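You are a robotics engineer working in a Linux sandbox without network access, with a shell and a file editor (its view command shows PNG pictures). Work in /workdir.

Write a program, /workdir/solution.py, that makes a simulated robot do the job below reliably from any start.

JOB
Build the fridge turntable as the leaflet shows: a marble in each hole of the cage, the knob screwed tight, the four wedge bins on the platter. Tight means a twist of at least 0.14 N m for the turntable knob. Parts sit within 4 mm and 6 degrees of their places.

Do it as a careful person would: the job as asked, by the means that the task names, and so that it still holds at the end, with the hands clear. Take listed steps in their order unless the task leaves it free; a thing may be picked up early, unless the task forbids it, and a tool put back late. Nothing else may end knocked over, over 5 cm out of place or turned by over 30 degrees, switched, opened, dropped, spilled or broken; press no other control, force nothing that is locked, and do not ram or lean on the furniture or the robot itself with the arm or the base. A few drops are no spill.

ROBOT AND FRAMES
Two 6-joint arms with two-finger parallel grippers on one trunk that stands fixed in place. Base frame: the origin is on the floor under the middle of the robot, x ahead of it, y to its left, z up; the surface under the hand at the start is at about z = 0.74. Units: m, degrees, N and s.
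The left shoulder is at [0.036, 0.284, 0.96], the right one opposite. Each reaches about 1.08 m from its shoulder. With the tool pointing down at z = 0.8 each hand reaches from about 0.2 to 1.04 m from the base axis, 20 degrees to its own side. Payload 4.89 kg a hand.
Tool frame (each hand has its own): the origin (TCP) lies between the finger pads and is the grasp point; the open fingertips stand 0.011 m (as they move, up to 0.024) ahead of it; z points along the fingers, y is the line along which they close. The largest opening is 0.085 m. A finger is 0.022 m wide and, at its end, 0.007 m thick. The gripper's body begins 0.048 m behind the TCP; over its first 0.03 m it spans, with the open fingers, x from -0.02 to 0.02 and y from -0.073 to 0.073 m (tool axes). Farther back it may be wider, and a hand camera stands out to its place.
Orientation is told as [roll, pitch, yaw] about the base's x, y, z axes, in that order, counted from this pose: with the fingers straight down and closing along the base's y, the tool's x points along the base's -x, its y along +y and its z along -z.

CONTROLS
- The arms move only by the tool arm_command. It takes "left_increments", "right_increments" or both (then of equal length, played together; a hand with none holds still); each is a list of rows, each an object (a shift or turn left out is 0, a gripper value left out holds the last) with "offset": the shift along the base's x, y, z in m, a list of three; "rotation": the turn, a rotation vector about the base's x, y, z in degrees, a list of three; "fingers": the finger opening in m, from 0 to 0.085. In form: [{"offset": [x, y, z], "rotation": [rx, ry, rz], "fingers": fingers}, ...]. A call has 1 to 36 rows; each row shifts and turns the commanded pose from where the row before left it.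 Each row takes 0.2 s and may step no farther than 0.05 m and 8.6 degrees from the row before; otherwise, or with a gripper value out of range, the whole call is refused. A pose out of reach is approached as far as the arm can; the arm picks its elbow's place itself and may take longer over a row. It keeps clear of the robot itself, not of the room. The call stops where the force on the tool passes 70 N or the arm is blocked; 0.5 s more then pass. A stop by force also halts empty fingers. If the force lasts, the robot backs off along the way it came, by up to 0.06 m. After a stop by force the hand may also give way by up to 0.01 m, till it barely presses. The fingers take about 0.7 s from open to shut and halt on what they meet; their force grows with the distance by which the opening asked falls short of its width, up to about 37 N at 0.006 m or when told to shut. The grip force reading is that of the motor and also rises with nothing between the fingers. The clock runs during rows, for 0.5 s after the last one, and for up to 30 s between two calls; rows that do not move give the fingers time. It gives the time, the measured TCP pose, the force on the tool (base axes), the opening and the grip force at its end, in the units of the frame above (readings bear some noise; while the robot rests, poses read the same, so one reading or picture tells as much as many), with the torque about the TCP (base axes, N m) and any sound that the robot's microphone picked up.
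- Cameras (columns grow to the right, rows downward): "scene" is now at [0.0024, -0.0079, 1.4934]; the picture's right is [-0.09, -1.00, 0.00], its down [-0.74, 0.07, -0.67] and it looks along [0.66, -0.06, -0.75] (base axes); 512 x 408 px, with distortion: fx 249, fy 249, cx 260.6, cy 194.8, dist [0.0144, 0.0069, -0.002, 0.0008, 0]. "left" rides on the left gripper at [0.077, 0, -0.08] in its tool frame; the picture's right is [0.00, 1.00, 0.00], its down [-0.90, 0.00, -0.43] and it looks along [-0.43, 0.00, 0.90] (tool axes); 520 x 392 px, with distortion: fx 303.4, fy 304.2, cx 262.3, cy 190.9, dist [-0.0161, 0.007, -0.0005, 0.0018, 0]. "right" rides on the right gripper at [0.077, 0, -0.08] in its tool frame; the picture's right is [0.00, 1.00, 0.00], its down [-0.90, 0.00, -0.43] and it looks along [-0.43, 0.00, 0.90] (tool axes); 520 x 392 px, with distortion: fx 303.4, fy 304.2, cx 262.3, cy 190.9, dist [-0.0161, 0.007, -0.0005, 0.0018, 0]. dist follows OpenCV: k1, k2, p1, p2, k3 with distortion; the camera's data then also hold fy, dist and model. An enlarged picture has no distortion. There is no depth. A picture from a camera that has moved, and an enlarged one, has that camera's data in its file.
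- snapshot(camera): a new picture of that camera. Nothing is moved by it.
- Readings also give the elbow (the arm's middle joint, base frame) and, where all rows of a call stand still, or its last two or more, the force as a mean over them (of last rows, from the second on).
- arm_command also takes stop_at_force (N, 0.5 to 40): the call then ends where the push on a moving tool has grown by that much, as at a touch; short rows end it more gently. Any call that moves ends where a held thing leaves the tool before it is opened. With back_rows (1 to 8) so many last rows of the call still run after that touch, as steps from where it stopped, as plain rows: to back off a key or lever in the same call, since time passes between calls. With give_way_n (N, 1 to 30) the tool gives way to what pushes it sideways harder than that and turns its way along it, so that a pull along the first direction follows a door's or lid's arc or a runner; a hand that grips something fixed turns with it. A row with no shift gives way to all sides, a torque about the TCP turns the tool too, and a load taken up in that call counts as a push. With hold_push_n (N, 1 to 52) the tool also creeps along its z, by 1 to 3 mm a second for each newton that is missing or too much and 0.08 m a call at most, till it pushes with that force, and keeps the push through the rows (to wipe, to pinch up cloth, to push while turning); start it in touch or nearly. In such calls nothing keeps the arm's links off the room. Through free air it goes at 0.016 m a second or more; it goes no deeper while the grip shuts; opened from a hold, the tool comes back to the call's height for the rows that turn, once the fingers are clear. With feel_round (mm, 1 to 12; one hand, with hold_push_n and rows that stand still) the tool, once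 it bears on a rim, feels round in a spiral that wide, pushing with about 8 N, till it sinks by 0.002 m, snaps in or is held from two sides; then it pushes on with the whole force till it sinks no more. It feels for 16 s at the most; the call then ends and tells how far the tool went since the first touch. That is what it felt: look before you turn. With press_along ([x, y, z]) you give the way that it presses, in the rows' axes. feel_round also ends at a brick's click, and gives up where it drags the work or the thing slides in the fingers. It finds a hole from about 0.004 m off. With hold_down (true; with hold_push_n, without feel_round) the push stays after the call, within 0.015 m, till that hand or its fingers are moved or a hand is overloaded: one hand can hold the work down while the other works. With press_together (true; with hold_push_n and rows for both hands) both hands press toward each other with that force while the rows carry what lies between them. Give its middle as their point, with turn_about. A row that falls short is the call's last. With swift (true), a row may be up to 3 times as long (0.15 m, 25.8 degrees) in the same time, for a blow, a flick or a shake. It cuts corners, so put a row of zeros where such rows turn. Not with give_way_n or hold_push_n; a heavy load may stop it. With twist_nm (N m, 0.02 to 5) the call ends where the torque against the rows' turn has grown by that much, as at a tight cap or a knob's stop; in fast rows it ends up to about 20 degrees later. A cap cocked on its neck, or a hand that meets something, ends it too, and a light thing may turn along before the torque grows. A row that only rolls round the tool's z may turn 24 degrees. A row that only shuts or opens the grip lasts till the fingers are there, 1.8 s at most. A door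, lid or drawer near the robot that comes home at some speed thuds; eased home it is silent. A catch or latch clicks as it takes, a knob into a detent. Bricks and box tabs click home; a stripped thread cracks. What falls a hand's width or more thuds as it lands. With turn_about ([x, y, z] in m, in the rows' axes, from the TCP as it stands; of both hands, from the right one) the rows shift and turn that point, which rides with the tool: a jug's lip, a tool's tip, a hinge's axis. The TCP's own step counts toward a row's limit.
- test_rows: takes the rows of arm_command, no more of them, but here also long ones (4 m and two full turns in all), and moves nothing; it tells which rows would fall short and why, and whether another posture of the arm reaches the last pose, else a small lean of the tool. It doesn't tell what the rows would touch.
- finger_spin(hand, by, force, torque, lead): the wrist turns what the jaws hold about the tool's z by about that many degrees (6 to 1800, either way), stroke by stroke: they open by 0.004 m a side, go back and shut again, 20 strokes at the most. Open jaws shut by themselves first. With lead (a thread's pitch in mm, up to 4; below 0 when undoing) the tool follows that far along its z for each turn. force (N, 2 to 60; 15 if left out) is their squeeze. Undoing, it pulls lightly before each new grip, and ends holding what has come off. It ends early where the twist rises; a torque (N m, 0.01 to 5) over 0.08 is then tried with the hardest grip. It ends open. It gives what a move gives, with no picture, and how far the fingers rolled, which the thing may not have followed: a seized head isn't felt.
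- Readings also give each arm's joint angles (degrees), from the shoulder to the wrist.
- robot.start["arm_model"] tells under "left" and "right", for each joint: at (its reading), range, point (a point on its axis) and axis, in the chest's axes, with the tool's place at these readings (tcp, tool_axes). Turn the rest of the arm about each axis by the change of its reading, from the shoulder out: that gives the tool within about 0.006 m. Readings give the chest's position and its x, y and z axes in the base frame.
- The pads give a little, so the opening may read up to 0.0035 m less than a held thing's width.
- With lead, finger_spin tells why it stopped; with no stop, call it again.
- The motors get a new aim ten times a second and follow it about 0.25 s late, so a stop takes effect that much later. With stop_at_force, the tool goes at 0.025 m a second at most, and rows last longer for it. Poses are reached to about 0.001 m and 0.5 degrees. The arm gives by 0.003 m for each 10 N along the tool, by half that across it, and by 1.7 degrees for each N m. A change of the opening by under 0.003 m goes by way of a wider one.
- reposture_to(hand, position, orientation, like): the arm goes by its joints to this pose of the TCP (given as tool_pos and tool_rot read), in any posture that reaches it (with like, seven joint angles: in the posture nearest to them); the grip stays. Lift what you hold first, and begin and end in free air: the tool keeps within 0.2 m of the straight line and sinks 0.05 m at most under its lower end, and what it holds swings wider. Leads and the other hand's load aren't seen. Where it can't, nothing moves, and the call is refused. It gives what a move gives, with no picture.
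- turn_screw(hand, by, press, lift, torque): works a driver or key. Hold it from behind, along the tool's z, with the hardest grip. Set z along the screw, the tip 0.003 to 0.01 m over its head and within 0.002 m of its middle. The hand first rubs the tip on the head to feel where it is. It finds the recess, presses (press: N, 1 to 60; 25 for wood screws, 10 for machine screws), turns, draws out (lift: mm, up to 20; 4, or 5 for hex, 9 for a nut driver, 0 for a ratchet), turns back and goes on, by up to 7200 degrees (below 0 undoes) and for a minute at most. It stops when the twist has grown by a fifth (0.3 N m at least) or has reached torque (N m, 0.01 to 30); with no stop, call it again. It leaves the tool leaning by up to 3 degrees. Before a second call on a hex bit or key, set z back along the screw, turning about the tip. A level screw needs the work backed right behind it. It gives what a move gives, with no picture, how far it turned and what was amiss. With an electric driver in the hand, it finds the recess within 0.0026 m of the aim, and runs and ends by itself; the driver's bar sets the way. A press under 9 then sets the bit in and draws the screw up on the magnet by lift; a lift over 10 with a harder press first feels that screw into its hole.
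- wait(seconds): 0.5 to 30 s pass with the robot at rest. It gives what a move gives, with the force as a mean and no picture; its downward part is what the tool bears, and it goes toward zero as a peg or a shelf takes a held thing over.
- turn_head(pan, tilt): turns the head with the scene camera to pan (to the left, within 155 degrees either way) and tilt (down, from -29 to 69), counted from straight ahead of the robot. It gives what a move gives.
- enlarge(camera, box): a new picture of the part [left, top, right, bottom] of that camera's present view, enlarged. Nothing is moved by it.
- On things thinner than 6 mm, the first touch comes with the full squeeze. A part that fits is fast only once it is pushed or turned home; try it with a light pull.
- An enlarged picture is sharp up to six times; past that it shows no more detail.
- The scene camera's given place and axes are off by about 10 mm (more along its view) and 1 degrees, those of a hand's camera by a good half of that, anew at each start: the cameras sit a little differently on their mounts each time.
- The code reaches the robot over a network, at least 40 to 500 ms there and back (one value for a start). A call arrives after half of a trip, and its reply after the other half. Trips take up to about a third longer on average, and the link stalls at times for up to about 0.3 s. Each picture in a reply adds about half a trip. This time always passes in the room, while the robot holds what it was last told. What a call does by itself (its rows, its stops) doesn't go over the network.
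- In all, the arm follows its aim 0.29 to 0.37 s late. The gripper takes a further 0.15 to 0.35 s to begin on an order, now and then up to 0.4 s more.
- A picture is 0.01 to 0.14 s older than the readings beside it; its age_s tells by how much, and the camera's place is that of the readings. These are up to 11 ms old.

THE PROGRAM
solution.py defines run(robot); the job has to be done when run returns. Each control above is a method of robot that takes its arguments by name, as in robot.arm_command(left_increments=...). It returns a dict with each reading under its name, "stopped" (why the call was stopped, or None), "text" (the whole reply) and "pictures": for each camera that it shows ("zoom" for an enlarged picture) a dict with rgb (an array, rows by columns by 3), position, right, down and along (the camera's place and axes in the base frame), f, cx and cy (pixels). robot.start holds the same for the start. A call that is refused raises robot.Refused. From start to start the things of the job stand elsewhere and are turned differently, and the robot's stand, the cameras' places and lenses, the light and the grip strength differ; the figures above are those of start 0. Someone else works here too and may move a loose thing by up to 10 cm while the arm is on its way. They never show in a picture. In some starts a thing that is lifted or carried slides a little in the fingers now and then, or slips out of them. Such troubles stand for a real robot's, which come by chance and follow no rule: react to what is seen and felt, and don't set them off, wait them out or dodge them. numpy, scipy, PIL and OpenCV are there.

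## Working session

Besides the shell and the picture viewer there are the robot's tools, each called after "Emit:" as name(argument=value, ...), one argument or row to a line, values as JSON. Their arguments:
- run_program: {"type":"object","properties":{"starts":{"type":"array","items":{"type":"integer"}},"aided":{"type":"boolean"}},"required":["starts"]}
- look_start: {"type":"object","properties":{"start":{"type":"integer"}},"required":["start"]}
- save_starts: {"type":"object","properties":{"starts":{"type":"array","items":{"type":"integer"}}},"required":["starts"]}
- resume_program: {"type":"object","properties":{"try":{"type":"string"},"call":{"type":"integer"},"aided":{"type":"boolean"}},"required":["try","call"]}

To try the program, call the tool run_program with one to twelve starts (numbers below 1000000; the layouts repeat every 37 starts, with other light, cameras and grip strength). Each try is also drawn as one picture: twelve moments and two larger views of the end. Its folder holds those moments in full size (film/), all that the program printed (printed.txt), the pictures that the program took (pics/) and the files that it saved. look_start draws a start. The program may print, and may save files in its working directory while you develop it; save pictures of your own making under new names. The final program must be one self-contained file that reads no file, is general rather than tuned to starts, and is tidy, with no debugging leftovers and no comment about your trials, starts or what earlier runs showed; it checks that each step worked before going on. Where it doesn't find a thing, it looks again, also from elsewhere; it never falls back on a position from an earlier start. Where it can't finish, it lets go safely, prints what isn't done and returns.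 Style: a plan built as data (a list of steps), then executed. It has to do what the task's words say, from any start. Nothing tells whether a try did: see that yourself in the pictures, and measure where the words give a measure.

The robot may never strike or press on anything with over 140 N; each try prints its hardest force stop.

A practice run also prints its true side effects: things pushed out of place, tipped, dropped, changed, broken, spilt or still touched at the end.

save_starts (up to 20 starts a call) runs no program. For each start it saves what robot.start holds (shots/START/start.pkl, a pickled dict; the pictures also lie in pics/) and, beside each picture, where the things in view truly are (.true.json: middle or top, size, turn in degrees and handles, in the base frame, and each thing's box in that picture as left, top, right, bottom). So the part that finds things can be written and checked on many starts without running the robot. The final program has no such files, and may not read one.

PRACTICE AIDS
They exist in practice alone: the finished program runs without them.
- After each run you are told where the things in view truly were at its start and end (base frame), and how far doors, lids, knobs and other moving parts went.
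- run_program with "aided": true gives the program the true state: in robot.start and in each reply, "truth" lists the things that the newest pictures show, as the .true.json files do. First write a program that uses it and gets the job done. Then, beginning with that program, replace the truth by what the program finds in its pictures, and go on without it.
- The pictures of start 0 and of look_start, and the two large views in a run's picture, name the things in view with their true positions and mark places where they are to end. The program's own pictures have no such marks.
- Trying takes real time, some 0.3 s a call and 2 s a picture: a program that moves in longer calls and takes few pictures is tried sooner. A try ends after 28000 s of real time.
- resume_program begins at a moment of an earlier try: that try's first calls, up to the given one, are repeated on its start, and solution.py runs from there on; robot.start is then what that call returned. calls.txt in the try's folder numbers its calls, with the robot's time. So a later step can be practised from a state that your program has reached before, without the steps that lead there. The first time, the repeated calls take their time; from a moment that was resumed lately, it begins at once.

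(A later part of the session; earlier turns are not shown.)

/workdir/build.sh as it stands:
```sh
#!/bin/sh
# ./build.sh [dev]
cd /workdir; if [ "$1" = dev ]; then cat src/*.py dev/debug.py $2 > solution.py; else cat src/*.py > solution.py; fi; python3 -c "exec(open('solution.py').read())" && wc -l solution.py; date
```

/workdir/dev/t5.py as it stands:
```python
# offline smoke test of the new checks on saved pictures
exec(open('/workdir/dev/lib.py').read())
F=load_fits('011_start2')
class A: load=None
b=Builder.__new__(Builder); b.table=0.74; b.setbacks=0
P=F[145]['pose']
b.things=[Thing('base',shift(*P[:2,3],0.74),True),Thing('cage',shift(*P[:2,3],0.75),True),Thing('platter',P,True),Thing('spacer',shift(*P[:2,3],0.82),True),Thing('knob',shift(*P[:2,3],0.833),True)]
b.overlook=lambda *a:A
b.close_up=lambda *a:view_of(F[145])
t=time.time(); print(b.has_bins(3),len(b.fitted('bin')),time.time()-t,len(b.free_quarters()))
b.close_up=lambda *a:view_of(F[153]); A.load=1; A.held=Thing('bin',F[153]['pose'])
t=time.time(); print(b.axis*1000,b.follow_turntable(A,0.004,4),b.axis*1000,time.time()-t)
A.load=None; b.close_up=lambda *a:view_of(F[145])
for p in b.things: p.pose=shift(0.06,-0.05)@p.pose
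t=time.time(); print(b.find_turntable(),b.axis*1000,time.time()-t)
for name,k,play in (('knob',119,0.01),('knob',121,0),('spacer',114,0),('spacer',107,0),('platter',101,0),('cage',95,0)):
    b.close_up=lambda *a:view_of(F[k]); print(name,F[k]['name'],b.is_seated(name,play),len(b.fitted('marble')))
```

```bash
cd /workdir && cat src/60_job.py
```

```text
# ---------------------------------------------------------------------------------- handling

# For round parts: the height of the pads' lowest corner and of their contact, and the pitches allowed.
ANY_PITCH = (0, -12, 12, -24, 24, -35, 35, -45, 45)
ROUND_GRIPS = {"cage": (0.0085, 0.0135, (35, -35)), "marble": (-0.007, 0.0, ANY_PITCH),
               "platter": (0.026, 0.040, ANY_PITCH[:7]), "spacer": (0.002, 0.007, ANY_PITCH),
               "knob": (0.011, 0.022, ANY_PITCH)}
HOVER = 0.035
OVERLOOKS = [(0, 16), (60, 8), (-60, 8), (0, 0)]
SIDESTEPS = 0.0017 * np.array([(0, 0), (1, -1), (-1, 1), (1, 1), (-1, -1)])
TIGHT = 0.22    # N m, with a margin over the 0.14 asked for


def pinch(width, contact_height, pitch):
    """The tool pose, relative to a contact point, that keeps the pads' lowest corner that far below it."""
    sine, cosine = abs(np.sin(np.radians(pitch))), np.cos(np.radians(pitch))
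    even = min(contact_height / (sine + cosine), PAD_HALF_WIDTH)
    from_side = np.interp(abs(pitch), (0, 35), (PAD_HALF_WIDTH, even))
    from_tip = (contact_height - from_side * sine) / cosine
    return attitude(0, pitch) @ shift(x=np.sign(pitch) * (PAD_HALF_WIDTH - from_side),
                                      z=from_tip - fingertip(width))


def grips(thing):
    """The ways to take hold of a thing: tool poses, each with a cost."""
    width = KINDS[thing.kind].width
    if thing.kind == "bin":
        wall = BIN_INSET + BIN_WALL / 2
        sites = [(turn(z=angle - 90) @ shift(y=BIN_RADIUS - BIN_WALL / 2), abs(angle - 45) / 20)
                 for angle in (45, 30, 60)]
        sites += [(shift(0.058, wall), 2.0), (shift(wall, 0.058) @ turn(z=90), 2.0)]
        for (site, cost), yaw, pitch in itertools.product(sites, (0, 180), ANY_PITCH):
            yield (thing.pose @ site @ shift(z=BIN_HEIGHT - 0.011) @ turn(z=yaw) @ pinch(width, 0.015, pitch),
                   cost + abs(pitch) / 20)
        return
    lowest, contact, pitches = ROUND_GRIPS[thing.kind]
    for yaw, pitch in itertools.product(range(0, 360, 12), pitches):
        yield (thing.pose @ shift(z=contact) @ turn(z=yaw) @ pinch(width, contact - lowest, pitch),
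               abs(pitch - pitches[0]) / 20)


def crowding(gap):
    """The cost of a pose that leaves this little room."""
    return 8 * max(1 - gap / 0.016, 0) ** 2


class Builder(Bench):
    """Takes parts up and sets them in their places."""

    def __init__(self, robot):
        super().__init__(robot)
        self.setbacks = 0
        self.failed_grips = []
        self.twist_felt = False

    @property
    def axis(self):
        return self.fitted("base")[0].origin

    def seat(self, name):
        return shift(*self.axis[:2], self.table + SEAT[name])

    # ---- choosing

    def best_place(self, arm, load, places, tool, skip=None, spare=0.0):
        """Of the (part pose, cost) places, the one that suits a load held so, and its tool pose."""
        name = load.kind
        things = [thing for thing in self.without(skip) if not (thing.fitted and thing.kind in ("cage", "platter"))]
        body = hand_points(round(KINDS[name].width + 0.008, 3))
        options = []
        for place, cost in places:
            goal = place @ (shift(*-load.origin) if name == "marble" else inverse(load.pose))
            above = shift(z=max(self.table + POST_TOP + 0.02 - place[2, 3], 0.03)) @ goal
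            if arm.reaches(goal, spare) and arm.reaches(above, spare):
                gap = clearance(apply(shift(z=0.006) @ goal, body), things)
                if gap > 0.003 * spare:
                    roll = abs(arm.posture(goal)[1] - arm.posture(tool)[1])
                    options.append((cost + crowding(2 * gap) + roll / 150, place, goal))
        return min(options, key=lambda option: option[0], default=None)

    def best_grip(self, arm, thing, places, lean=90):
        """The grip and opening with which this arm can best take the thing to one of the places."""
        things = self.without(thing)
        neighbours = [other for other in things if other.distance(thing.middle) < 0.06]
        options = []
        for tool, cost in grips(thing):
            if 180 - tilt_of(tool) < lean and arm.reaches(tool) and arm.reaches(shift(z=0.08) @ tool):
                cost += sum(3 for failed in self.failed_grips
                            if apart(failed[:3, 3], tool[:3, 3]) < 0.02 and abs(failed[:3, 1] @ tool[:3, 1]) > 0.85)
                cost += 3 * hidden((tool @ arm.camera)[:3, 3] + HOVER * UP, thing.middle[None], neighbours)[0]
                for extra, penalty in ((0.016, 0.0), (0.008, 1.0)):
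                    opening = round(KINDS[thing.kind].width + extra, 3)
                    gap = clearance(apply(tool, hand_points(opening)), things)
                    if gap > 0.001:
                        roll = abs(arm.posture(tool)[1])
                        options.append((cost + penalty + crowding(gap) + roll / 150, tool, opening))
        best = None
        for cost, tool, opening in sorted(options, key=lambda option: option[0])[:60]:
            if best and cost > best[0] - 0.3:
                break
            place = self.best_place(arm, Thing(thing.kind, inverse(tool) @ thing.pose), places, tool, thing, 1.0)
            if place and (not best or cost + place[0] < best[0]):
                best = (cost + place[0], tool, opening)
        return best and best[1:]

    def free_places(self, name, near, skip=None):
        """Places on bare table, in easy reach, where a part can be put down."""
        kind = KINDS[name]
        things = self.without(skip)
        spots = []
        for x, y in itertools.product(np.arange(0.42, 0.85, 0.03), np.arange(-0.54, 0.55, 0.03)):
            middle = np.array([x, y, self.table + 0.004])
            column, row = ((middle[:2] - MAP_CORNER) / MAP_CELL).astype(int)
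            reach = int((kind.size + 0.04) / MAP_CELL)
            room = min(clearance(middle + np.outer((0, 0.03), UP), things, 0.2) - kind.size, 0.06)
            room = min(room, apart(middle, self.axis) - 0.125 - kind.size)
            if room > 0.02 and self.table_map[row - reach:row + reach, column - reach:column + reach].all():
                far = max(max(apart(middle, arm.root) for arm in self.arms) - 0.8, 0)
                spots.append((apart(middle, near) - 5 * room + far, middle))
        places = []
        for cost, middle in sorted(spots, key=lambda entry: entry[0])[:3]:
            stand = shift(*middle[:2], self.table - kind.corners[:, 2].min())
            for yaw in range(0, 360, 30):
                if name == "marble":
                    places.append((stand @ attitude(yaw), cost))
                else:
                    awkward = abs(wrap(yaw - 135)) / 90 if name == "bin" else 0.0
                    places.append((stand @ turn(z=yaw) @ shift(*-kind.middle[:2]), cost + awkward))
        return places

    # ---- taking up and putting down

    def take(self, arm, thing, tool, opening):
        name = thing.kind
        self.travel(arm, shift(z=HOVER) @ tool, opening)
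        arm.rest()
        self.failed_grips.append(tool)
        seen = thing.pose
        self.measure(arm, thing)
        moved = thing.middle - apply(seen, KINDS[name].middle)
        if np.linalg.norm(moved) > 0.004:
            raise Setback(f"the {name} has moved")
        tool = shift(*moved) @ tool
        arm.settle(shift(z=HOVER) @ tool, 0.001)
        if arm.lower(arm.pose[2, 3] - tool[2, 3], step=0.003) and arm.pose[2, 3] - tool[2, 3] > 0.003:
            raise Setback(f"the fingers met something on the way to the {name}")
        arm.grip(0.0)
        if abs(arm.opening - KINDS[name].width) > min(0.0035, 0.7 * KINDS[name].width):
            arm.grip(opening)
            raise Setback(f"the fingers did not close on the {name}")
        self.failed_grips.pop()
        self.things.remove(thing)
        arm.load = Thing(name, inverse(arm.pose) @ thing.pose)
        arm.rise(0.02, step=0.008)

    def check_hold(self, arm):
        """Measures how the part lies in the fingers now."""
        arm.rest()
        held, tool = arm.held, arm.pose
        pads = tool @ shift(z=fingertip(arm.opening) - 0.01)
        turns = {"marble": (0, 0, 0), "knob": (0, 10, 15)}.get(held.kind, (1, 10, 1.5))
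        pose, share = fit(self.close_up(arm, held), held, (0.008, 0.001, 0.008) + turns, pads)
        if share < 0.5:
            raise Setback(f"the {held.kind} lies askew in the fingers")
        arm.load.pose = inverse(tool) @ pose

    def follow_turntable(self, arm, reach, spin):
        """Looks for the turntable, as far as it is built, within `reach` of where it was. Tells if it is there."""
        base = self.fitted("base")[0]
        view = self.close_up(arm, base, 0.03 + reach)
        screens = self.assembly() + ([arm.held] if arm.load else [])
        rows = []
        for part in self.assembly():
            if part.kind in ("base", "cage", "platter", "bin"):
                on_base = inverse(base.pose) @ part.pose
                rows.append(part.edges_seen(view.eye, screens) @ on_base[:3, :3].T + np.outer((1, 0, 0), on_base[:3, 3]))
        pose, share = fit(view, base, (reach, reach, 0, 0, 0, spin), rows=np.vstack(rows))
        if share > 0.45:
            move = pose @ inverse(base.pose)
            for part in self.assembly():
                part.pose = move @ part.pose
        return share > 0.45

    def carry(self, arm, places, height, standoff=(0.0, 0.0, 0.0)):
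        """Brings the load to hang exactly `height` over the best of places(), by way of a standoff."""
        place = None
        for checks in range(4):
            options = [(pose, 10 * np.abs(pose - place).sum() if checks else cost) for pose, cost in places()]
            choice = self.best_place(arm, arm.load, options, arm.aim)
            if not choice:
                raise Setback(f"the {arm.load.kind} cannot be set down as it is held")
            _, place, goal = choice
            goal = shift(z=height) @ goal
            near = shift(*place[:3, :3] @ standoff) @ goal
            change = np.abs(apply(near, CUBE * 0.05) - apply(arm.pose, CUBE * 0.05)).max()
            if checks and change < 0.012:
                arm.settle(goal)
                return
            if change > 0.03:
                self.travel(arm, near)
            else:
                arm.move(near, step=0.01)
            self.check_hold(arm)
            blind = KINDS[arm.load.kind].size > 0.05
            if not blind and not self.follow_turntable(arm, 0.004, 4):
                raise Setback("the turntable is no longer where it was seen")
        raise Setback(f"the {arm.load.kind} does not stay put in the fingers")

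    def let_go(self, arm):
        thing = arm.held
        arm.grip(KINDS[thing.kind].width + 0.009)
        arm.rise(0.04, step=0.008)
        return thing

    def put_down(self, arm):
        """Sets the load on a free spot of the table."""
        choice = self.best_place(arm, arm.load, self.free_places(arm.load.kind, arm.pose[:3, 3]), arm.aim)
        if not choice:
            raise Setback(f"there is no free spot for the {arm.load.kind}")
        self.travel(arm, shift(z=0.03) @ choice[2])
        arm.lower(0.036, step=0.002)
        self.things.append(self.let_go(arm))
        return self.things[-1]

    def move_aside(self, arm, thing):
        grip = self.best_grip(arm, thing, self.free_places(thing.kind, thing.middle, thing))
        if not grip:
            raise Setback(f"the {arm.name} hand cannot get at the {thing.kind}")
        self.take(arm, thing, *grip)
        return self.put_down(arm)

    def ready(self, arm):
        if arm.mount_error is None:
            self.calibrate(arm, (self.fitted("cage") or self.find("cage"))[0])
        return arm

    def fetch(self, name, places, lean=90):
        """Takes up a loose part so that it can go to one of the places, by way of a nearer spot if need be."""
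        found = sorted(self.find(name), key=lambda thing: thing.middle[1])
        thing = found[self.setbacks // 2 % len(found)]
        arm = self.nearest_arm(thing.middle)
        for _ in range(3):
            thing = self.inspect(self.ready(arm), thing)
            grip = self.best_grip(arm, thing, places, lean)
            if grip:
                self.take(arm, thing, *grip)
                return arm
            if self.best_grip(self.other(arm), thing, places, lean):
                arm = self.other(arm)
            else:
                thing = self.move_aside(arm, thing)
        raise Setback(f"neither hand can bring the {name} to its place")

    # ---- the steps

    def get_bearings(self):
        """Surveys the table, calibrates a hand camera on the cage and the head camera on that."""
        head = self.survey()
        rough = [(thing.kind, thing.middle) for thing in self.things if thing.kind in LOOSE_KINDS]
        cage = self.find("cage")[0]
        arm = self.nearest_arm(cage.middle)
        cage = self.inspect(arm, cage)
        self.ready(arm)
        self.table = cage.origin[2]
        self.things = [thing for thing in self.things if thing.kind != "marble"]
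        before = list(self.things)
        base = self.inspect(arm, self.find("base")[0])
        exact = [cage, base] + [thing for thing in self.without(base, *before) if thing.kind != "cage"]
        pairs = []
        for thing in exact:
            alike = [middle for kind, middle in rough if kind == thing.kind and apart(middle, thing.middle) < 0.05]
            if len(alike) == 1:
                pairs.append((alike[0], thing.middle))
        if pairs:
            self.align_head(head, pairs)
        base.fitted = True
        self.survey()

    def has_bearings(self):
        return bool(self.fitted("base"))

    def make_room(self):
        """Moves away the loose parts that would be under the platter or in the fingers' way."""
        for thing in self.crowders():
            arm = self.ready(self.nearest_arm(thing.middle))
            self.move_aside(arm, self.inspect(arm, thing))

    def crowders(self):
        return [thing for name in ("knob", "spacer", "bin") for thing in self.loose(name)
                if thing.distance(self.seat("cage")[:3, 3]) < 0.122]

    def has_room(self):
        return not self.crowders()

    def post_places(self, name):
        return [(self.seat(name) @ turn(z=yaw), 0.0) for yaw in range(0, 360, 15)]

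    def over_seat(self, thing):
        return thing.origin[2] - self.table - SEAT[thing.kind]

    def slide_on_post(self, name):
        arm = self.fetch(name, self.post_places(name))
        self.carry(arm, lambda: self.post_places(name), POST_TOP - SEAT[name] + 0.014)
        for stops in range(5):
            if not arm.lower(self.over_seat(arm.held) + 0.006, step=0.002, touch=5):
                raise Setback(f"the {name} meets no seat")
            if self.over_seat(arm.held) < 0.003:
                self.let_go(arm)
                return
            if stops:
                arm.feel_round()
        raise Setback(f"the {name} does not go down the post")

    def overlook(self, height, distance):
        """Brings a hand camera over the turntable: straight above it, or elsewhere after setbacks."""
        arm = next((arm for arm in self.arms if not self.parked(arm)), None) or self.nearest_arm(self.axis)
        yaw, pitch = OVERLOOKS[self.setbacks % len(OVERLOOKS)]
        self.look_at(self.ready(arm), np.r_[self.axis[:2], self.table + height], distance, yaw, pitch)
        return arm

    def sits(self, view, part, spin, play=0.0):
        """Whether the part lies level in its place, at most `play` higher. Makes its pose exact."""
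        large = KINDS[part.kind].size > 0.05
        rows = part.edges_seen(view.eye, self.fitted("knob") if part.kind == "bin" else [])
        part.pose = fit(view, part, (0.005, 0.005, play, 0, 0, spin), rows=rows)[0]
        free, share = fit(view, part, (0.003, 0.003, 0.006) + (3 * large,) * 3, rows=rows)
        over = Thing(part.kind, free).middle[2] - KINDS[part.kind].middle[2] - self.table - SEAT[part.kind]
        return share > 0.5 and view.colour_share(part) > 0.3 and -0.006 < over < 0.004 + play and tilt_of(free) < 4

    def is_seated(self, name, play=0.0):
        """Looks whether a part sits on the post, and notes it. Of the cage, also notes the marbles in it."""
        kind = KINDS[name]
        part = Thing(name, self.seat(name), fitted=True)
        view = self.close_up(self.overlook(SEAT[name], 0.2 + 0.8 * kind.size), part)
        if not self.sits(view, part, kind.period / 2, play):
            return False
        self.things = [thing for thing in self.things if thing.kind != name] + [part]
        if name in ("cage", "platter"):
            self.fitted("base")[0].pose = shift(*part.origin[:2], self.table)
        if name == "cage":
            marbles = [Thing("marble", shift(*hole), fitted=True) for hole in self.holes()]
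            self.things = self.without(*self.fitted("marble"))
            self.things += [marble for marble in marbles if view.colour_share(marble) > 0.4]
        return True

    def holes(self):
        return apply(self.fitted("cage")[0].pose, HOLES + MARBLE_RADIUS * UP)

    def free_holes(self):
        return [(shift(*hole + 0.005 * UP) @ attitude(bearing(self.axis - hole) + off), abs(off) / 40)
                for hole in self.holes() if all(apart(hole, other.origin) > 0.02 for other in self.fitted("marble"))
                for off in (0, -20, 20, -35, 35)]

    def set_marble(self, count):
        if len(self.fitted("marble")) >= count:
            return
        arm = self.fetch("marble", self.free_holes())
        self.carry(arm, self.free_holes, 0.025)
        fingers_room = arm.pose[2, 3] - fingertip(arm.opening) - self.table - SEAT["cage"] - 0.0085
        arm.lower(min(self.over_seat(arm.held), fingers_room), step=0.002, touch=3)
        self.let_go(arm)

    def has_marbles(self, count):
        return self.is_seated("cage") and len(self.fitted("marble")) >= count

    def start_knob(self):
        """Sets the knob on the post's tip and turns it, without letting go, till the thread has caught."""
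        arm = self.fetch("knob", self.post_places("knob"), lean=5)
        wound_back = attitude(arm.heading(self.axis) + 145) @ arm.load.pose
        self.carry(arm, lambda: [(self.seat("knob") @ turn(z=bearing(wound_back[:3, 0])), 0.0)], THREAD + 0.014)
        if not arm.lower(0.022, step=0.0007, touch=3):
            raise Setback("the knob does not meet the post")
        pivot = arm.pose[:3, :3] @ (arm.load.origin * (1, 0, 1))
        arm.command([{"rotation": [0, 0, -8]}] * 36, hold_push_n=3, twist_nm=0.15, turn_about=pivot.tolist())
        arm.aim = arm.pose
        arm.check_load()
        self.let_go(arm)

    def knob_is_on(self):
        return self.is_seated("knob", play=THREAD)

    def tighten_knob(self):
        knob = self.fitted("knob")[0]
        arm = self.nearest_arm(self.axis)
        lowest, contact, _ = ROUND_GRIPS["knob"]
        tool = (shift(*self.axis[:2], knob.origin[2] + contact) @ turn(z=arm.heading(self.axis))
                @ pinch(KINDS["knob"].width, contact - lowest, 0))
        self.travel(arm, shift(z=HOVER) @ tool, 0.052)
        arm.settle(tool)
        for _ in range(6):
            arm.reading = self.robot.finger_spin(hand=arm.name, by=1800, force=20, torque=TIGHT, lead=THREAD_PITCH_MM)
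            arm.aim = arm.pose
            if arm.reading["stopped"]:
                break
        self.twist_felt = "rose to the torque" in (arm.reading["stopped"] or "")
        arm.rise(0.04)

    def knob_is_tight(self):
        return self.twist_felt and self.is_seated("knob")

    def quarters(self):
        platter = self.fitted("platter")[0].pose @ shift(z=SEAT["bin"] - SEAT["platter"])
        return [Thing("bin", platter @ turn(z=yaw), fitted=True) for yaw in (0, 90, 180, 270)]

    def free_quarters(self):
        """The places for a bin; the far ones on the right come first."""
        return [(place.pose, 1.1 + 10 * (place.middle - self.axis) @ (-1, 1, 0)) for place in self.quarters()
                if all(apart(place.middle, other.middle) > 0.04 for other in self.fitted("bin"))]

    def set_bin(self, count):
        if len(self.fitted("bin")) >= count:
            return
        arm = self.fetch("bin", self.free_quarters())
        self.carry(arm, self.free_quarters, 0.024, standoff=(0.012, 0.012, 0.012))
        above, axes = arm.pose, arm.held.pose[:3, :2]
        for sidestep in SIDESTEPS:
            arm.settle(shift(*axes @ sidestep) @ above)
            arm.lower(0.028)
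            if self.over_seat(arm.held) < 0.004:
                self.let_go(arm)
                return
            arm.rise(above[2, 3] - arm.pose[2, 3])
        raise Setback("the bin does not go down into its quarter")

    def has_bins(self, count):
        platter = self.fitted("platter")[0]
        view = self.close_up(self.overlook(0.06, 0.3), platter, 0.03)
        self.things = self.without(*self.fitted("bin"))
        bins = [place for place in self.quarters() if view.colour_share(place) > 0.3]
        self.things += [place for place in bins if self.sits(view, place, 6)]
        pose, share = fit(view, platter, (0.003, 0.003, 0, 0, 0, 6), rows=platter.edges_seen(view.eye, self.assembly()))
        if share > 0.5:
            platter.pose = pose
        return len(self.fitted("bin")) >= count

    def empty_hands(self):
        for arm in self.arms:
            if arm.load:
                self.put_down(arm)

    def find_turntable(self):
        """Searches round where the turntable was, first from afar, then closely."""
        return (self.has_bearings() and self.follow_turntable(self.overlook(0.02, 0.42), 0.11, 25)
                and self.follow_turntable(self.overlook(0.02, 0.28), 0.006, 4))
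```

```bash
cd /workdir && cat src/90_plan.py dev/debug.py dev/inject.py; cat dev/lg.sh; ls dev runs | head -150
```

```text
# ---------------------------------------------------------------------------------- the plan

@dataclass
class Step:
    title: str
    do: callable
    is_done: callable
    arguments: tuple = ()


PLAN = [
    Step("find the parts", Builder.get_bearings, Builder.has_bearings),
    Step("cage on the post", Builder.slide_on_post, Builder.is_seated, ("cage",)),
    *(Step(f"marble {n} in the cage", Builder.set_marble, Builder.has_marbles, (n,)) for n in range(1, 9)),
    Step("room for the platter", Builder.make_room, Builder.has_room),
    Step("platter on the marbles", Builder.slide_on_post, Builder.is_seated, ("platter",)),
    Step("spacer on the post", Builder.slide_on_post, Builder.is_seated, ("spacer",)),
    Step("knob on the thread", Builder.start_knob, Builder.knob_is_on),
    Step("knob screwed tight", Builder.tighten_knob, Builder.knob_is_tight),
    *(Step(f"bin {n} on the platter", Builder.set_bin, Builder.has_bins, (n,)) for n in range(1, 5)),
]
ATTEMPTS = 5


def attempt(builder, action, *arguments):
    """Runs an action and gives its result, or None after a setback."""
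    try:
        return action(builder, *arguments)
    except (Setback, builder.robot.Refused) as setback:
        print(f"  setback: {setback}")
        return None


def carry_out(builder, step):
    for builder.setbacks in range(ATTEMPTS):
        attempt(builder, step.do, *step.arguments)
        attempt(builder, Builder.empty_hands)
        if attempt(builder, step.is_done, *step.arguments):
            return True
        if attempt(builder, Builder.find_turntable) and attempt(builder, step.is_done, *step.arguments):
            return True
        attempt(builder, Builder.survey)
    return False


def run(robot):
    builder = Builder(robot)
    for index, step in enumerate(PLAN):
        if not carry_out(builder, step):
            print("Not done:", "; ".join(rest.title for rest in PLAN[index:]))
            break
        print("done:", step.title)
    for arm in builder.arms:
        attempt(builder, Builder.park, arm)


# ===== development wrapper
import pickle as _pk, builtins as _bi, traceback as _tb, time as _time
np.set_printoptions(precision=1,suppress=True,linewidth=200)
_NAMES={'turntable base':'base','marble cage':'cage','marble':'marble','turntable platter':'platter','spacer':'spacer','wedge bin':'bin','turntable knob':'knob','marble board':'board','turntable leaflet':'leaflet'}
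_S=dict(n=0,pics=0,clock=0,truth=None,fits=[],lines=[],short=[],states={},builder=None)
def _log(*a):
    _S['lines'].append('[%d %.0fs] '%(_S['n'],_S['clock'])+' '.join(map(str,a)))
def print(*a):
    _log('##',*a)
    if not str(a[0]).startswith('done'): _S['short'].append('[%d] '%_S['n']+' '.join(map(str,a))[:110].strip())
class _Robot:
    def __init__(s,r): s.r=r; s.start=r.start; s.Refused=r.Refused
    def __getattr__(s,k):
        def f(**kw):
            r=getattr(s.r,k)(**kw); _S['n']+=1; _S['clock']=r.get('clock',_S['clock'])
            if r.get('pictures'):
                _S['pics']+=1; _S['truth']=r.get('truth')
                for p in r['pictures'].values(): p['ord']=_S['pics']; p['truth']=r.get('truth')
            else:
                extra=[l[:130] for l in r['text'].split('\n') if not l.startswith(('left_','right_','chest','head','clock','left joints','right joints','waited'))]
                h=kw.get('hand') or ('left' if 'left_increments' in kw else 'right')
                opts={a:b for a,b in kw.items() if 'incr' not in a}
                if k!='wait' and (extra or opts) or any('sound' in l or 'heard' in l for l in extra): _log('   ',k,h,opts,r[h+'_tool_pos'],r[h+'_tool_rot'],'F',r[h+'_force'],'Tz',r[h+'_ft_torque'][2],'w',r[h+'_width'],extra)
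                _S.setdefault('all',[]).append('[%d] %s %s %s w%s J%s %s'%(_S['n'],k,r[h+'_tool_pos'],r[h+'_tool_rot'],r[h+'_width'],r[h+'_joint angles'],[l for l in r['text'].split('\n') if not l.startswith(('left','right','chest','head','clock'))]))
            return r
        return f
_vi=View.__init__
def _vinit(s,p,*a,**k): _vi(s,p,*a,**k); s.ord=p.get('ord'); s.truth=p.get('truth')
View.__init__=_vinit
_fit=fit
def fit(view,thing,spans,frame=None,rows=None):
    name,guess=thing.kind,thing.pose
    p,s=_fit(view,thing,spans,frame,rows)
    c=KINDS[name].corners; mid=(c.min(0)+c.max(0))/2; m=apply(p,mid); e=''
    T=[t for t in view.truth or [] if _NAMES.get(t['name'])==name]
    if T:
        t=min(T,key=lambda t:np.linalg.norm(t['centre']-m)); e='ERR %s truetilt %s'%((m-t['centre'])*1000,t['tilt'])+(' yawerr %.1f'%wrap(bearing(p[:3,0])-t['yaw'],KINDS[name].period) if KINDS[name].period else '')
    who=[f.name for f in _tb.extract_stack()[-3:-1]]
    _log('  fit#%d'%len(_S['fits']),'/'.join(who),name,'q %.2f'%s,'at',m*1000,'moved',(m-apply(guess,mid))*1000,'tilt %.1f yaw %.1f col %.2f'%(tilt_of(p),bearing(p[:3,0]),view.colour_share(Thing(name,p))),e)
    _S['fits'].append(dict(ord=view.ord,cam=view.pose.copy(),tone=view.table_tone,clear=np.packbits(view.clear),name=name,guess=guess,spans=spans,frame=frame,rows=None if rows is None else rows.astype('f4'),pose=p,q=s,truth=view.truth,who=who))
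    return p,s
_sm=solve_mount
def solve_mount(v,p):
    r=_sm(v,p); _log('  mount',r[0][:3]*1000,r[0][3:].round(2).tolist(),r[1][:3,3]*1000,round(r[2],2),len(v)); return r
_ti=Bench.take_in
def _take_in(s,views):
    _ti(s,views); _log('  things pic',views[0].ord,' '.join('%s(%.0f,%.0f)'%(t.kind[:3],*t.middle[:2]*1000) for t in s.things if not t.fitted))
    _S['fits'].append(dict(ord=views[0].ord,cam=views[0].pose.copy(),tone=views[0].table_tone,clear=np.packbits(views[0].clear),name=None,things=[(t.kind,t.pose) for t in s.things],truth=views[0].truth))
Bench.take_in=_take_in
_tk=Builder.take
def _take(s,arm,thing,tool,opening):
    _log('  take',arm.name,thing.kind,thing.middle*1000,'lean %.0f'%(180-tilt_of(tool)),'posture %.3f %.0f'%arm.posture(tool),'open',opening,'gap %.1f'%(1000*clearance(apply(tool,hand_points(opening)),s.without(thing))))
    _tk(s,arm,thing,tool,opening); _log('  taken w',arm.opening)
Builder.take=_take
_is=Builder.has_marbles
def _hm(s,c):
    r=_is(s,c); _log('  marbles',len(s.fitted('marble')),_S.get('cs',[])[-8:]); return r
for _st in PLAN:
    if _st.is_done is _is: _st.is_done=_hm
_cs=View.colour_share
def _csh(s,t):
    r=_cs(s,t); _S.setdefault('cs',[]).append(round(float(r),2)); return r
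View.colour_share=_csh
_run=run
def run(robot):
    t0=_time.process_time()
    try: _run(_Robot(robot))
    except Exception: _log(_tb.format_exc()); _S['short'].append(_tb.format_exc()[-150:])
    open('moves.txt','w').write('\n'.join(_S.get('all',[]))+'\n'); open('log.txt','w').write('\n'.join(_S['lines'])+'\n'); _pk.dump(_S['fits'],open('fits.pkl','wb'))
    _bi.print(' | '.join(_S['short']),'| pics',_S['pics'],'cpu %.0f'%(_time.process_time()-t0))

# ===== fault injection (development only)
_rng=None
_DROP=dict(cage=0.5,marble=0.3,platter=0.5,spacer=0.8,knob=0.8,bin=0.5)
_flag={'drop':False,'step':None,'dropped':set()}
_co=carry_out
def carry_out(b,step):
    global _rng
    if _rng is None: _rng=np.random.default_rng(int(abs(sum(b.robot.start['left_tool_pos'])+sum(b.robot.start['left_force']))*1e4)+SEED)
    _flag['step']=step.title; return _co(b,step)
_ca=Builder.carry
def _carry(s,arm,*a,**k):
    if _flag['step'] not in _flag['dropped']:
        _flag['dropped'].add(_flag['step']); _flag['drop']=_rng.random()<_DROP[arm.load.kind]
    return _ca(s,arm,*a,**k)
Builder.carry=_carry
_cm=Arm.command
def _command(s,rows,**o):
    if _flag['drop'] and s.load and not o:
        _flag['drop']=False; k=int(_rng.integers(0,len(rows))); kind=s.load.kind
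        rows=[dict(r) for r in (rows+[{}]*6)[:k+6]]; rows[k]['fingers']=KINDS[kind].width+0.01; rows[k+3]['fingers']=0.0
        at=s.pose[:3,3]+np.sum([r.get('offset',(0,0,0)) for r in rows[:k+1]],axis=0)
        if len(rows)>36: _cm(s,rows[:-36]); rows=rows[-36:]
        r=_cm(s,rows)
        s.robot.wait(seconds=4); T=s.robot.snapshot(camera='scene').get('truth') or []
        _log('## INJECT',kind,'row',k,'at',at*1000,'v',np.array(rows[k].get('offset',(0,0,0)))*5000,[(t['centre'],t['tilt']) for t in T if _NAMES.get(t['name'])==kind])
        return r
    return _cm(s,rows,**o)
Arm.command=_command
#!/bin/sh
# lg.sh run from to
awk -v a=$2 -v b=$3 '{n=substr($1,2)+0; if(n>=a&&n<=b) print}' /workdir/runs/$1/log.txt | sed "s/'stop_at_force'/saf/; s/\[\"stopped in row.*the force on the tool changed.*/TOUCH/; s/arm_command//; s/  */ /g; s/ [0-9]*s\]/]/; s/truetilt/tt/" | cut -c1-${4:-200}
dev:
binfit.py
binpar.py
cal0.py
collect.py
cols.py
debug.py
events.py
inject.py
lay.py
lg.sh
lib.py
meas.py
mini.py
mont.py
mshow.py
proto.py
refit.py
reshow.py
show.py
slides.py
solution_014_dev.py
src_014
sub.py
t1.py
t2.py
t3.py
t4.py
t5.py
t6.py
t7.py
t8.py
tones.py

runs:
001_start0
003_start0
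004_start0
005_start0
006_start1
006_start11
006_start2
006_start4
006_start5
006_start6
006_start7
006_start8
007_start0
007_start1
007_start5
008_start0
008_start2
008_start3
008_start4
009_start0
009_start2
009_start3
009_start4
010_start0
011_start2
011_start3
011_start4
011_start5
012_start10
012_start11
012_start4
012_start5
012_start6
012_start7
012_start8
012_start9
013_start10
013_start11
013_start4
013_start5
013_start6
013_start7
013_start8
013_start9
014_start37
014_start38
014_start39
014_start40
014_start41
014_start42
014_start43
014_start46
014_start47
014_start48
014_start7
014_start8
```

```bash
cd /workdir && sed -i 's/^_rng=None$/SEED=0\n_rng=None/' dev/inject.py && ./build.sh dev dev/inject.py && cat dev/lib.py && cat dev/t6.py | head -40 && (timeout 500 python3 dev/t6.py | tail -20)
```

```text
1607 solution.py
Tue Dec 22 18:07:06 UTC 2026
import glob,pickle,time,sys
exec(''.join(open(f).read() for f in sorted(glob.glob('/workdir/src/*.py'))))
from PIL import Image
np.set_printoptions(precision=2,suppress=True,linewidth=170)
def overlay(view,items,s=1):
    im=cv2.resize(np.clip(view.rgb*(0.6+0.4*view.clear[...,None])+30*(1-view.clear[...,None]),0,255).astype(np.uint8),None,fx=s,fy=s,interpolation=cv2.INTER_CUBIC)
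    for name,pose in items:
        pts=shown_edges(view,KINDS[name].edge_rows,pose)[0] if len(KINDS[name].edges) else KINDS[name].corners
        for q in view.project(apply(pose,pts)):
            q=((q+0.5)*s-0.5).round().astype(int)
            if 0<=q[0]<im.shape[1] and 0<=q[1]<im.shape[0]:
                if len(KINDS[name].edges): im[q[1],q[0]]=(255,0,255)
                else: cv2.circle(im,tuple(map(int,q)),2,(255,0,0),-1)
    return im
def sheet(ims,cols,out='view/a.png'):
    H=max(i.shape[0] for i in ims);W=max(i.shape[1] for i in ims)
    M=np.zeros((H*((len(ims)+cols-1)//cols),W*cols,3),np.uint8)
    for k,i in enumerate(ims): M[k//cols*H:k//cols*H+i.shape[0],k%cols*W:k%cols*W+i.shape[1]]=i
    Image.fromarray(M).save(out)
NAMES={'turntable base':'base','marble cage':'cage','marble':'marble','turntable platter':'platter','spacer':'spacer','wedge bin':'bin','turntable knob':'knob','marble board':'board','turntable leaflet':'leaflet'}
import json,os
def load_fits(run):
    F=pickle.load(open(f'/workdir/runs/{run}/fits.pkl','rb'))
    files=sorted(f for f in glob.glob(f'/workdir/runs/{run}/pics/*.png'))
    files=[f for f in files if not os.path.basename(f).startswith('000_')]
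    files.sort(key=lambda f:int(os.path.basename(f).split('_')[0]))
    for f in F: f['file']=files[f['ord']-1] if f['ord'] else None
    return F
def view_of(f):
    p=json.load(open(f['file'][:-4]+'.json')); p['rgb']=np.array(Image.open(f['file']).convert('RGB'))
    v=View(p,None,f['tone']); v.pose=f['cam']; v.clear=np.unpackbits(f['clear'])[:v.clear.size].reshape(v.clear.shape).copy(); v.truth=f.get('truth')
    return v
def true_err(f,pose):
    name=f['name']; c=KINDS[name].corners; m=apply(pose,(c.min(0)+c.max(0))/2)
    T=[t for t in f.get('truth') or [] if NAMES.get(t['name'])==name]
    if not T: return None
    t=min(T,key=lambda t:np.linalg.norm(t['centre']-m)); return (m-t['centre'])*1000
def refit(f,v=None): return fit(v or view_of(f),Thing(f['name'],f['guess']),f['spans'],f['frame'],f.get('rows'))
s=open('/workdir/dev/t5.py').read(); exec(s[:s.index('t=time.time()')])
_f=fit
def fit(v,t,*a,**k):
    p,q=_f(v,t,*a,**k); print(t.kind,round(q,2),(Thing(t.kind,p).middle-t.middle)*1000,round(tilt_of(p),1),v.colour_share(t)); return p,q
def fresh(*a):
    v=view_of(F[145]); v.clear[3:-3,3:-3]=1; return v
b.close_up=fresh
print(b.has_bins(3),len(b.fitted('bin')))
bin 0.88 [-2.33 -0.18  0.  ] 0.0 1.0
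bin 0.93 [ 1.54 -0.26 -1.38] 0.6 1.0
bin 0.84 [ 2.84 -1.66  0.  ] 0.0 0.9997024
bin 0.89 [-1.05  1.16  1.46] 1.0 1.0
bin 0.63 [4.02 2.18 0.  ] 0.0 0.7002418
bin 0.61 [-0.03  0.17 -0.2 ] 0.7 0.6831845
platter 0.78 [-0.03  0.13  0.  ] 0.0 0.30125326
True 3
```

```bash
cd /workdir && for r in 013_start6 014_start37 014_start46 014_start47 014_start48; do echo == $r; grep -n "feel_round" runs/$r/log.txt | cut -c1-420; done
```

```text
== 013_start6
242:[495 850s]     arm_command left {'hold_push_n': 5, 'feel_round': 3, 'press_along': [0, 0, -1]} [0.5565, -0.0028, 0.8189] [0.1, 0.3, -39.7] F [0.4, 0.2, -1.1] Tz 0.0 w 0.0314 ['the left tool went since the first touch: [0.0009, 0.0001, -0.0001]', 'stopped in row 3 (left hand): it sank and bears again, or is held from two sides; the commanded pose is now the measured one']
== 014_start37
30:[62 127s]     arm_command right {'hold_push_n': 5, 'feel_round': 3, 'press_along': [0, 0, -1]} [0.7309, -0.0742, 0.7968] [-0.1, 34.9, -11.9] F [3.3, -2.2, 1.0] Tz 0.01 w 0.0328 []
175:[324 643s]     arm_command left {'hold_push_n': 5, 'feel_round': 3, 'press_along': [0, 0, -1]} [0.7266, -0.0736, 0.8198] [0.0, 0.2, -24.2] F [-0.2, -0.2, 1.0] Tz 0.02 w 0.0302 ['the left tool went since the first touch: [0.0008, -0.0008, 0.0]', 'stopped in row 3 (left hand): it sank and bears again, or is held from two sides; the commanded pose is now the measured one']
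== 014_start46
185:[344 706s]     arm_command right {'hold_push_n': 5, 'feel_round': 3, 'press_along': [0, 0, -1]} [0.6356, -0.0136, 0.8452] [-0.4, 1.3, 75.0] F [0.3, 0.3, 1.5] Tz 0.02 w 0.0279 ['the right tool went since the first touch: [-0.0005, 0.0016, 0.0]', 'stopped in row 3 (right hand): it sank and bears again, or is held from two sides; the commanded pose is now the measured one']
== 014_start47
175:[321 629s]     arm_command left {'hold_push_n': 5, 'feel_round': 3, 'press_along': [0, 0, -1]} [0.6396, 0.0165, 0.8247] [0.0, 0.0, -21.3] F [-2.0, -4.0, -0.5] Tz -0.02 w 0.0302 []
177:[324 647s]     arm_command left {'hold_push_n': 5, 'feel_round': 3, 'press_along': [0, 0, -1]} [0.6392, 0.015, 0.8186] [0.3, -0.5, -21.6] F [0.4, 0.9, -1.3] Tz 0.01 w 0.0302 ['the left tool went since the first touch: [-0.0005, -0.0012, -0.0004]', 'stopped in row 3 (left hand): it sank and bears again, or is held from two sides; the commanded pose is now the measured one']
== 014_start48
174:[326 617s]     arm_command left {'hold_push_n': 5, 'feel_round': 3, 'press_along': [0, 0, -1]} [0.6349, -0.0508, 0.8204] [0.1, -0.2, -36.1] F [-0.2, 0.7, 0.9] Tz 0.02 w 0.0314 ['the left tool went since the first touch: [-0.0001, -0.0017, 0.0]', 'stopped in row 3 (left hand): it sank and bears again, or is held from two sides; the commanded pose is now the measured one']
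```

```bash
cd /workdir && dev/lg.sh 013_start6 486 500 220; echo; dev/lg.sh 014_start37 54 68 220; echo;  dev/lg.sh 014_start37 316 330 220; echo; dev/lg.sh 014_start46 336 350 220; echo; dev/lg.sh 014_start47 312 330 220; echo; dev/lg.sh 014_start48 318 332 220
```

```text
[486] taken w 0.031
[489] fit#161 carry/check_hold platter q 0.83 at [556.8 -3.1 880.8] moved [ 0.9 0.8 -0.5] tilt 0.4 yaw -15.1 col 0.87 ERR [-0.2 -0.1 -0.2] tt 0 yawerr -0.1
[493] left {saf: 5} [0.5551, -0.003, 0.8783] [0.8, 0.1, -39.5] F [1.2, -0.3, -2.5] Tz 0.02 w 0.0314 TOUCH
[494] left {saf: 5} [0.5552, -0.0026, 0.8311] [0.8, 0.2, -39.5] F [-0.3, 0.4, -2.6] Tz -0.07 w 0.0314 TOUCH
[495] left {'hold_push_n': 5, 'feel_round': 3, 'press_along': [0, 0, -1]} [0.5565, -0.0028, 0.8189] [0.1, 0.3, -39.7] F [0.4, 0.2, -1.1] Tz 0.0 w 0.0314 ['the left tool went since the first touch: [0.0009, 0.0001, -0.000
[497] left {saf: 5} [0.557, -0.0025, 0.819] [0.1, 0.2, -39.7] F [-0.1, 0.8, -2.4] Tz -0.01 w 0.0314 TOUCH

[55] taken w 0.033
[58] fit#21 carry/check_hold cage q 0.96 at [727.9 -75.4 867.4] moved [-0.1 -0.7 -0.3] tilt 0.1 yaw -0.0 col 0.53 
[60] right {saf: 5} [0.7311, -0.0743, 0.8384] [-0.1, 34.9, -11.9] F [2.7, -1.7, -1.9] Tz 0.01 w 0.0328 TOUCH
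[61] right {saf: 5} [0.7309, -0.0747, 0.836] [-0.1, 34.9, -11.9] F [2.4, -2.4, -0.3] Tz 0.0 w 0.0328 TOUCH
[62] right {'hold_push_n': 5, 'feel_round': 3, 'press_along': [0, 0, -1]} [0.7309, -0.0742, 0.7968] [-0.1, 34.9, -11.9] F [3.3, -2.2, 1.0] Tz 0.01 w 0.0328 []
[64] right {saf: 5} [0.7306, -0.0745, 0.7837] [0.0, 35.0, -11.9] F [3.2, -1.5, 0.9] Tz 0.01 w 0.0328 TOUCH

[317] fit#108 carry/check_hold platter q 0.83 at [725.9 -73.7 881.4] moved [ 0.1 -0.1 -0.3] tilt 0.3 yaw -0.4 col 0.83 
[322] left {saf: 5} [0.7262, -0.0735, 0.8505] [-0.1, -0.2, -24.2] F [4.8, -2.7, -2.9] Tz 0.01 w 0.031 TOUCH
[323] left {saf: 5} [0.7264, -0.0735, 0.8436] [-0.1, -0.1, -24.2] F [3.9, -2.1, -3.2] Tz -0.02 w 0.031 TOUCH
[324] left {'hold_push_n': 5, 'feel_round': 3, 'press_along': [0, 0, -1]} [0.7266, -0.0736, 0.8198] [0.0, 0.2, -24.2] F [-0.2, -0.2, 1.0] Tz 0.02 w 0.0302 ['the left tool went since the first touch: [0.0008, -0.0008, 0.0
[326] left {saf: 5} [0.7265, -0.0743, 0.8198] [0.0, 0.1, -24.2] F [-0.4, 0.3, -2.7] Tz 0.02 w 0.0302 TOUCH

[336] taken w 0.028
[339] fit#113 carry/check_hold spacer q 1.00 at [638.7 -15.6 862.2] moved [ 0.7 0. -0. ] tilt 1.4 yaw 14.9 col 0.93 
[340] fit#114 carry/follow_turntable base q 0.84 at [637. -15.9 791.3] moved [0.2 0.7 0. ] tilt 0.0 yaw 0.1 col 0.97 
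[342] right {saf: 5} [0.6362, -0.016, 0.8573] [-0.1, 1.1, 75.1] F [-1.0, 1.9, 0.9] Tz 0.0 w 0.0279 TOUCH
[343] right {saf: 5} [0.6359, -0.0153, 0.8564] [-0.1, 1.2, 75.1] F [0.6, 1.0, -0.5] Tz -0.02 w 0.0279 TOUCH
[344] right {'hold_push_n': 5, 'feel_round': 3, 'press_along': [0, 0, -1]} [0.6356, -0.0136, 0.8452] [-0.4, 1.3, 75.0] F [0.3, 0.3, 1.5] Tz 0.02 w 0.0279 ['the right tool went since the first touch: [-0.0005, 0.0016, 0.0
[346] right {saf: 5} [0.6358, -0.0137, 0.8451] [-0.4, 1.3, 75.0] F [1.1, -0.2, 1.2] Tz -0.02 w 0.0279 TOUCH

[312] left {saf: 4.0} [0.5676, 0.3282, 0.7887] [-0.3, 0.0, 6.0] F [-0.4, -0.2, 0.8] Tz 0.0 w 0.0472 []
[314] taken w 0.03
[317] fit#110 carry/check_hold platter q 0.79 at [638.6 16.5 881.8] moved [-0.5 -0.9 -0.3] tilt 0.4 yaw 15.1 col 0.97 
[319] left {saf: 5} [0.6392, 0.0178, 0.8805] [0.0, 0.0, -21.2] F [0.5, -0.2, -1.1] Tz 0.0 w 0.0302 TOUCH
[320] left {saf: 5} [0.6393, 0.0165, 0.8672] [-0.1, 0.1, -21.2] F [-1.4, -2.0, -2.9] Tz 0.01 w 0.0302 TOUCH
[321] left {'hold_push_n': 5, 'feel_round': 3, 'press_along': [0, 0, -1]} [0.6396, 0.0165, 0.8247] [0.0, 0.0, -21.3] F [-2.0, -4.0, -0.5] Tz -0.02 w 0.0302 []
[323] left {saf: 5} [0.6395, 0.0163, 0.823] [0.0, 0.1, -21.2] F [-0.9, -0.5, -2.8] Tz 0.02 w 0.0302 TOUCH
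[324] left {'hold_push_n': 5, 'feel_round': 3, 'press_along': [0, 0, -1]} [0.6392, 0.015, 0.8186] [0.3, -0.5, -21.6] F [0.4, 0.9, -1.3] Tz 0.01 w 0.0302 ['the left tool went since the first touch: [-0.0005, -0.0012, -0.0
[326] left {saf: 5} [0.6395, 0.0158, 0.8184] [0.3, -0.5, -21.6] F [-1.2, 0.0, -2.5] Tz -0.01 w 0.0302 TOUCH

[319] fit#109 carry/check_hold platter q 0.84 at [635.2 -47.7 879.3] moved [ 0.1 0.4 -1.7] tilt 0.3 yaw -41.8 col 0.86 
[324] left {saf: 5} [0.6347, -0.049, 0.8597] [0.1, -0.2, -35.5] F [0.0, -1.9, -3.0] Tz 0.01 w 0.0314 TOUCH
[325] left {saf: 5} [0.6351, -0.0491, 0.8525] [0.0, -0.2, -35.5] F [-0.1, -1.2, -2.4] Tz 0.0 w 0.0314 TOUCH
[326] left {'hold_push_n': 5, 'feel_round': 3, 'press_along': [0, 0, -1]} [0.6349, -0.0508, 0.8204] [0.1, -0.2, -36.1] F [-0.2, 0.7, 0.9] Tz 0.02 w 0.0314 ['the left tool went since the first touch: [-0.0001, -0.0017, 0.
[328] left {saf: 5} [0.6352, -0.0507, 0.8204] [0.0, -0.3, -36.1] F [-0.8, 0.9, -1.3] Tz 0.0 w 0.0314 TOUCH
```

```bash
cd /workdir && head -5 dev/inject.py && ./build.sh dev dev/inject.py && tail -5 solution.py && ls runs | tail -3
```

```text
# ===== fault injection (development only)
SEED=0
_rng=None
_DROP=dict(cage=0.5,marble=0.3,platter=0.5,spacer=0.8,knob=0.8,bin=0.5)
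1607 solution.py
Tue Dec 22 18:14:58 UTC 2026
        s.robot.wait(seconds=4); T=s.robot.snapshot(camera='scene').get('truth') or []
        _log('## INJECT',kind,'row',k,'at',at*1000,'v',np.array(rows[k].get('offset',(0,0,0)))*5000,[(t['centre'],t['tilt']) for t in T if _NAMES.get(t['name'])==kind])
        return r
    return _cm(s,rows,**o)
Arm.command=_command
014_start48
014_start7
014_start8
```

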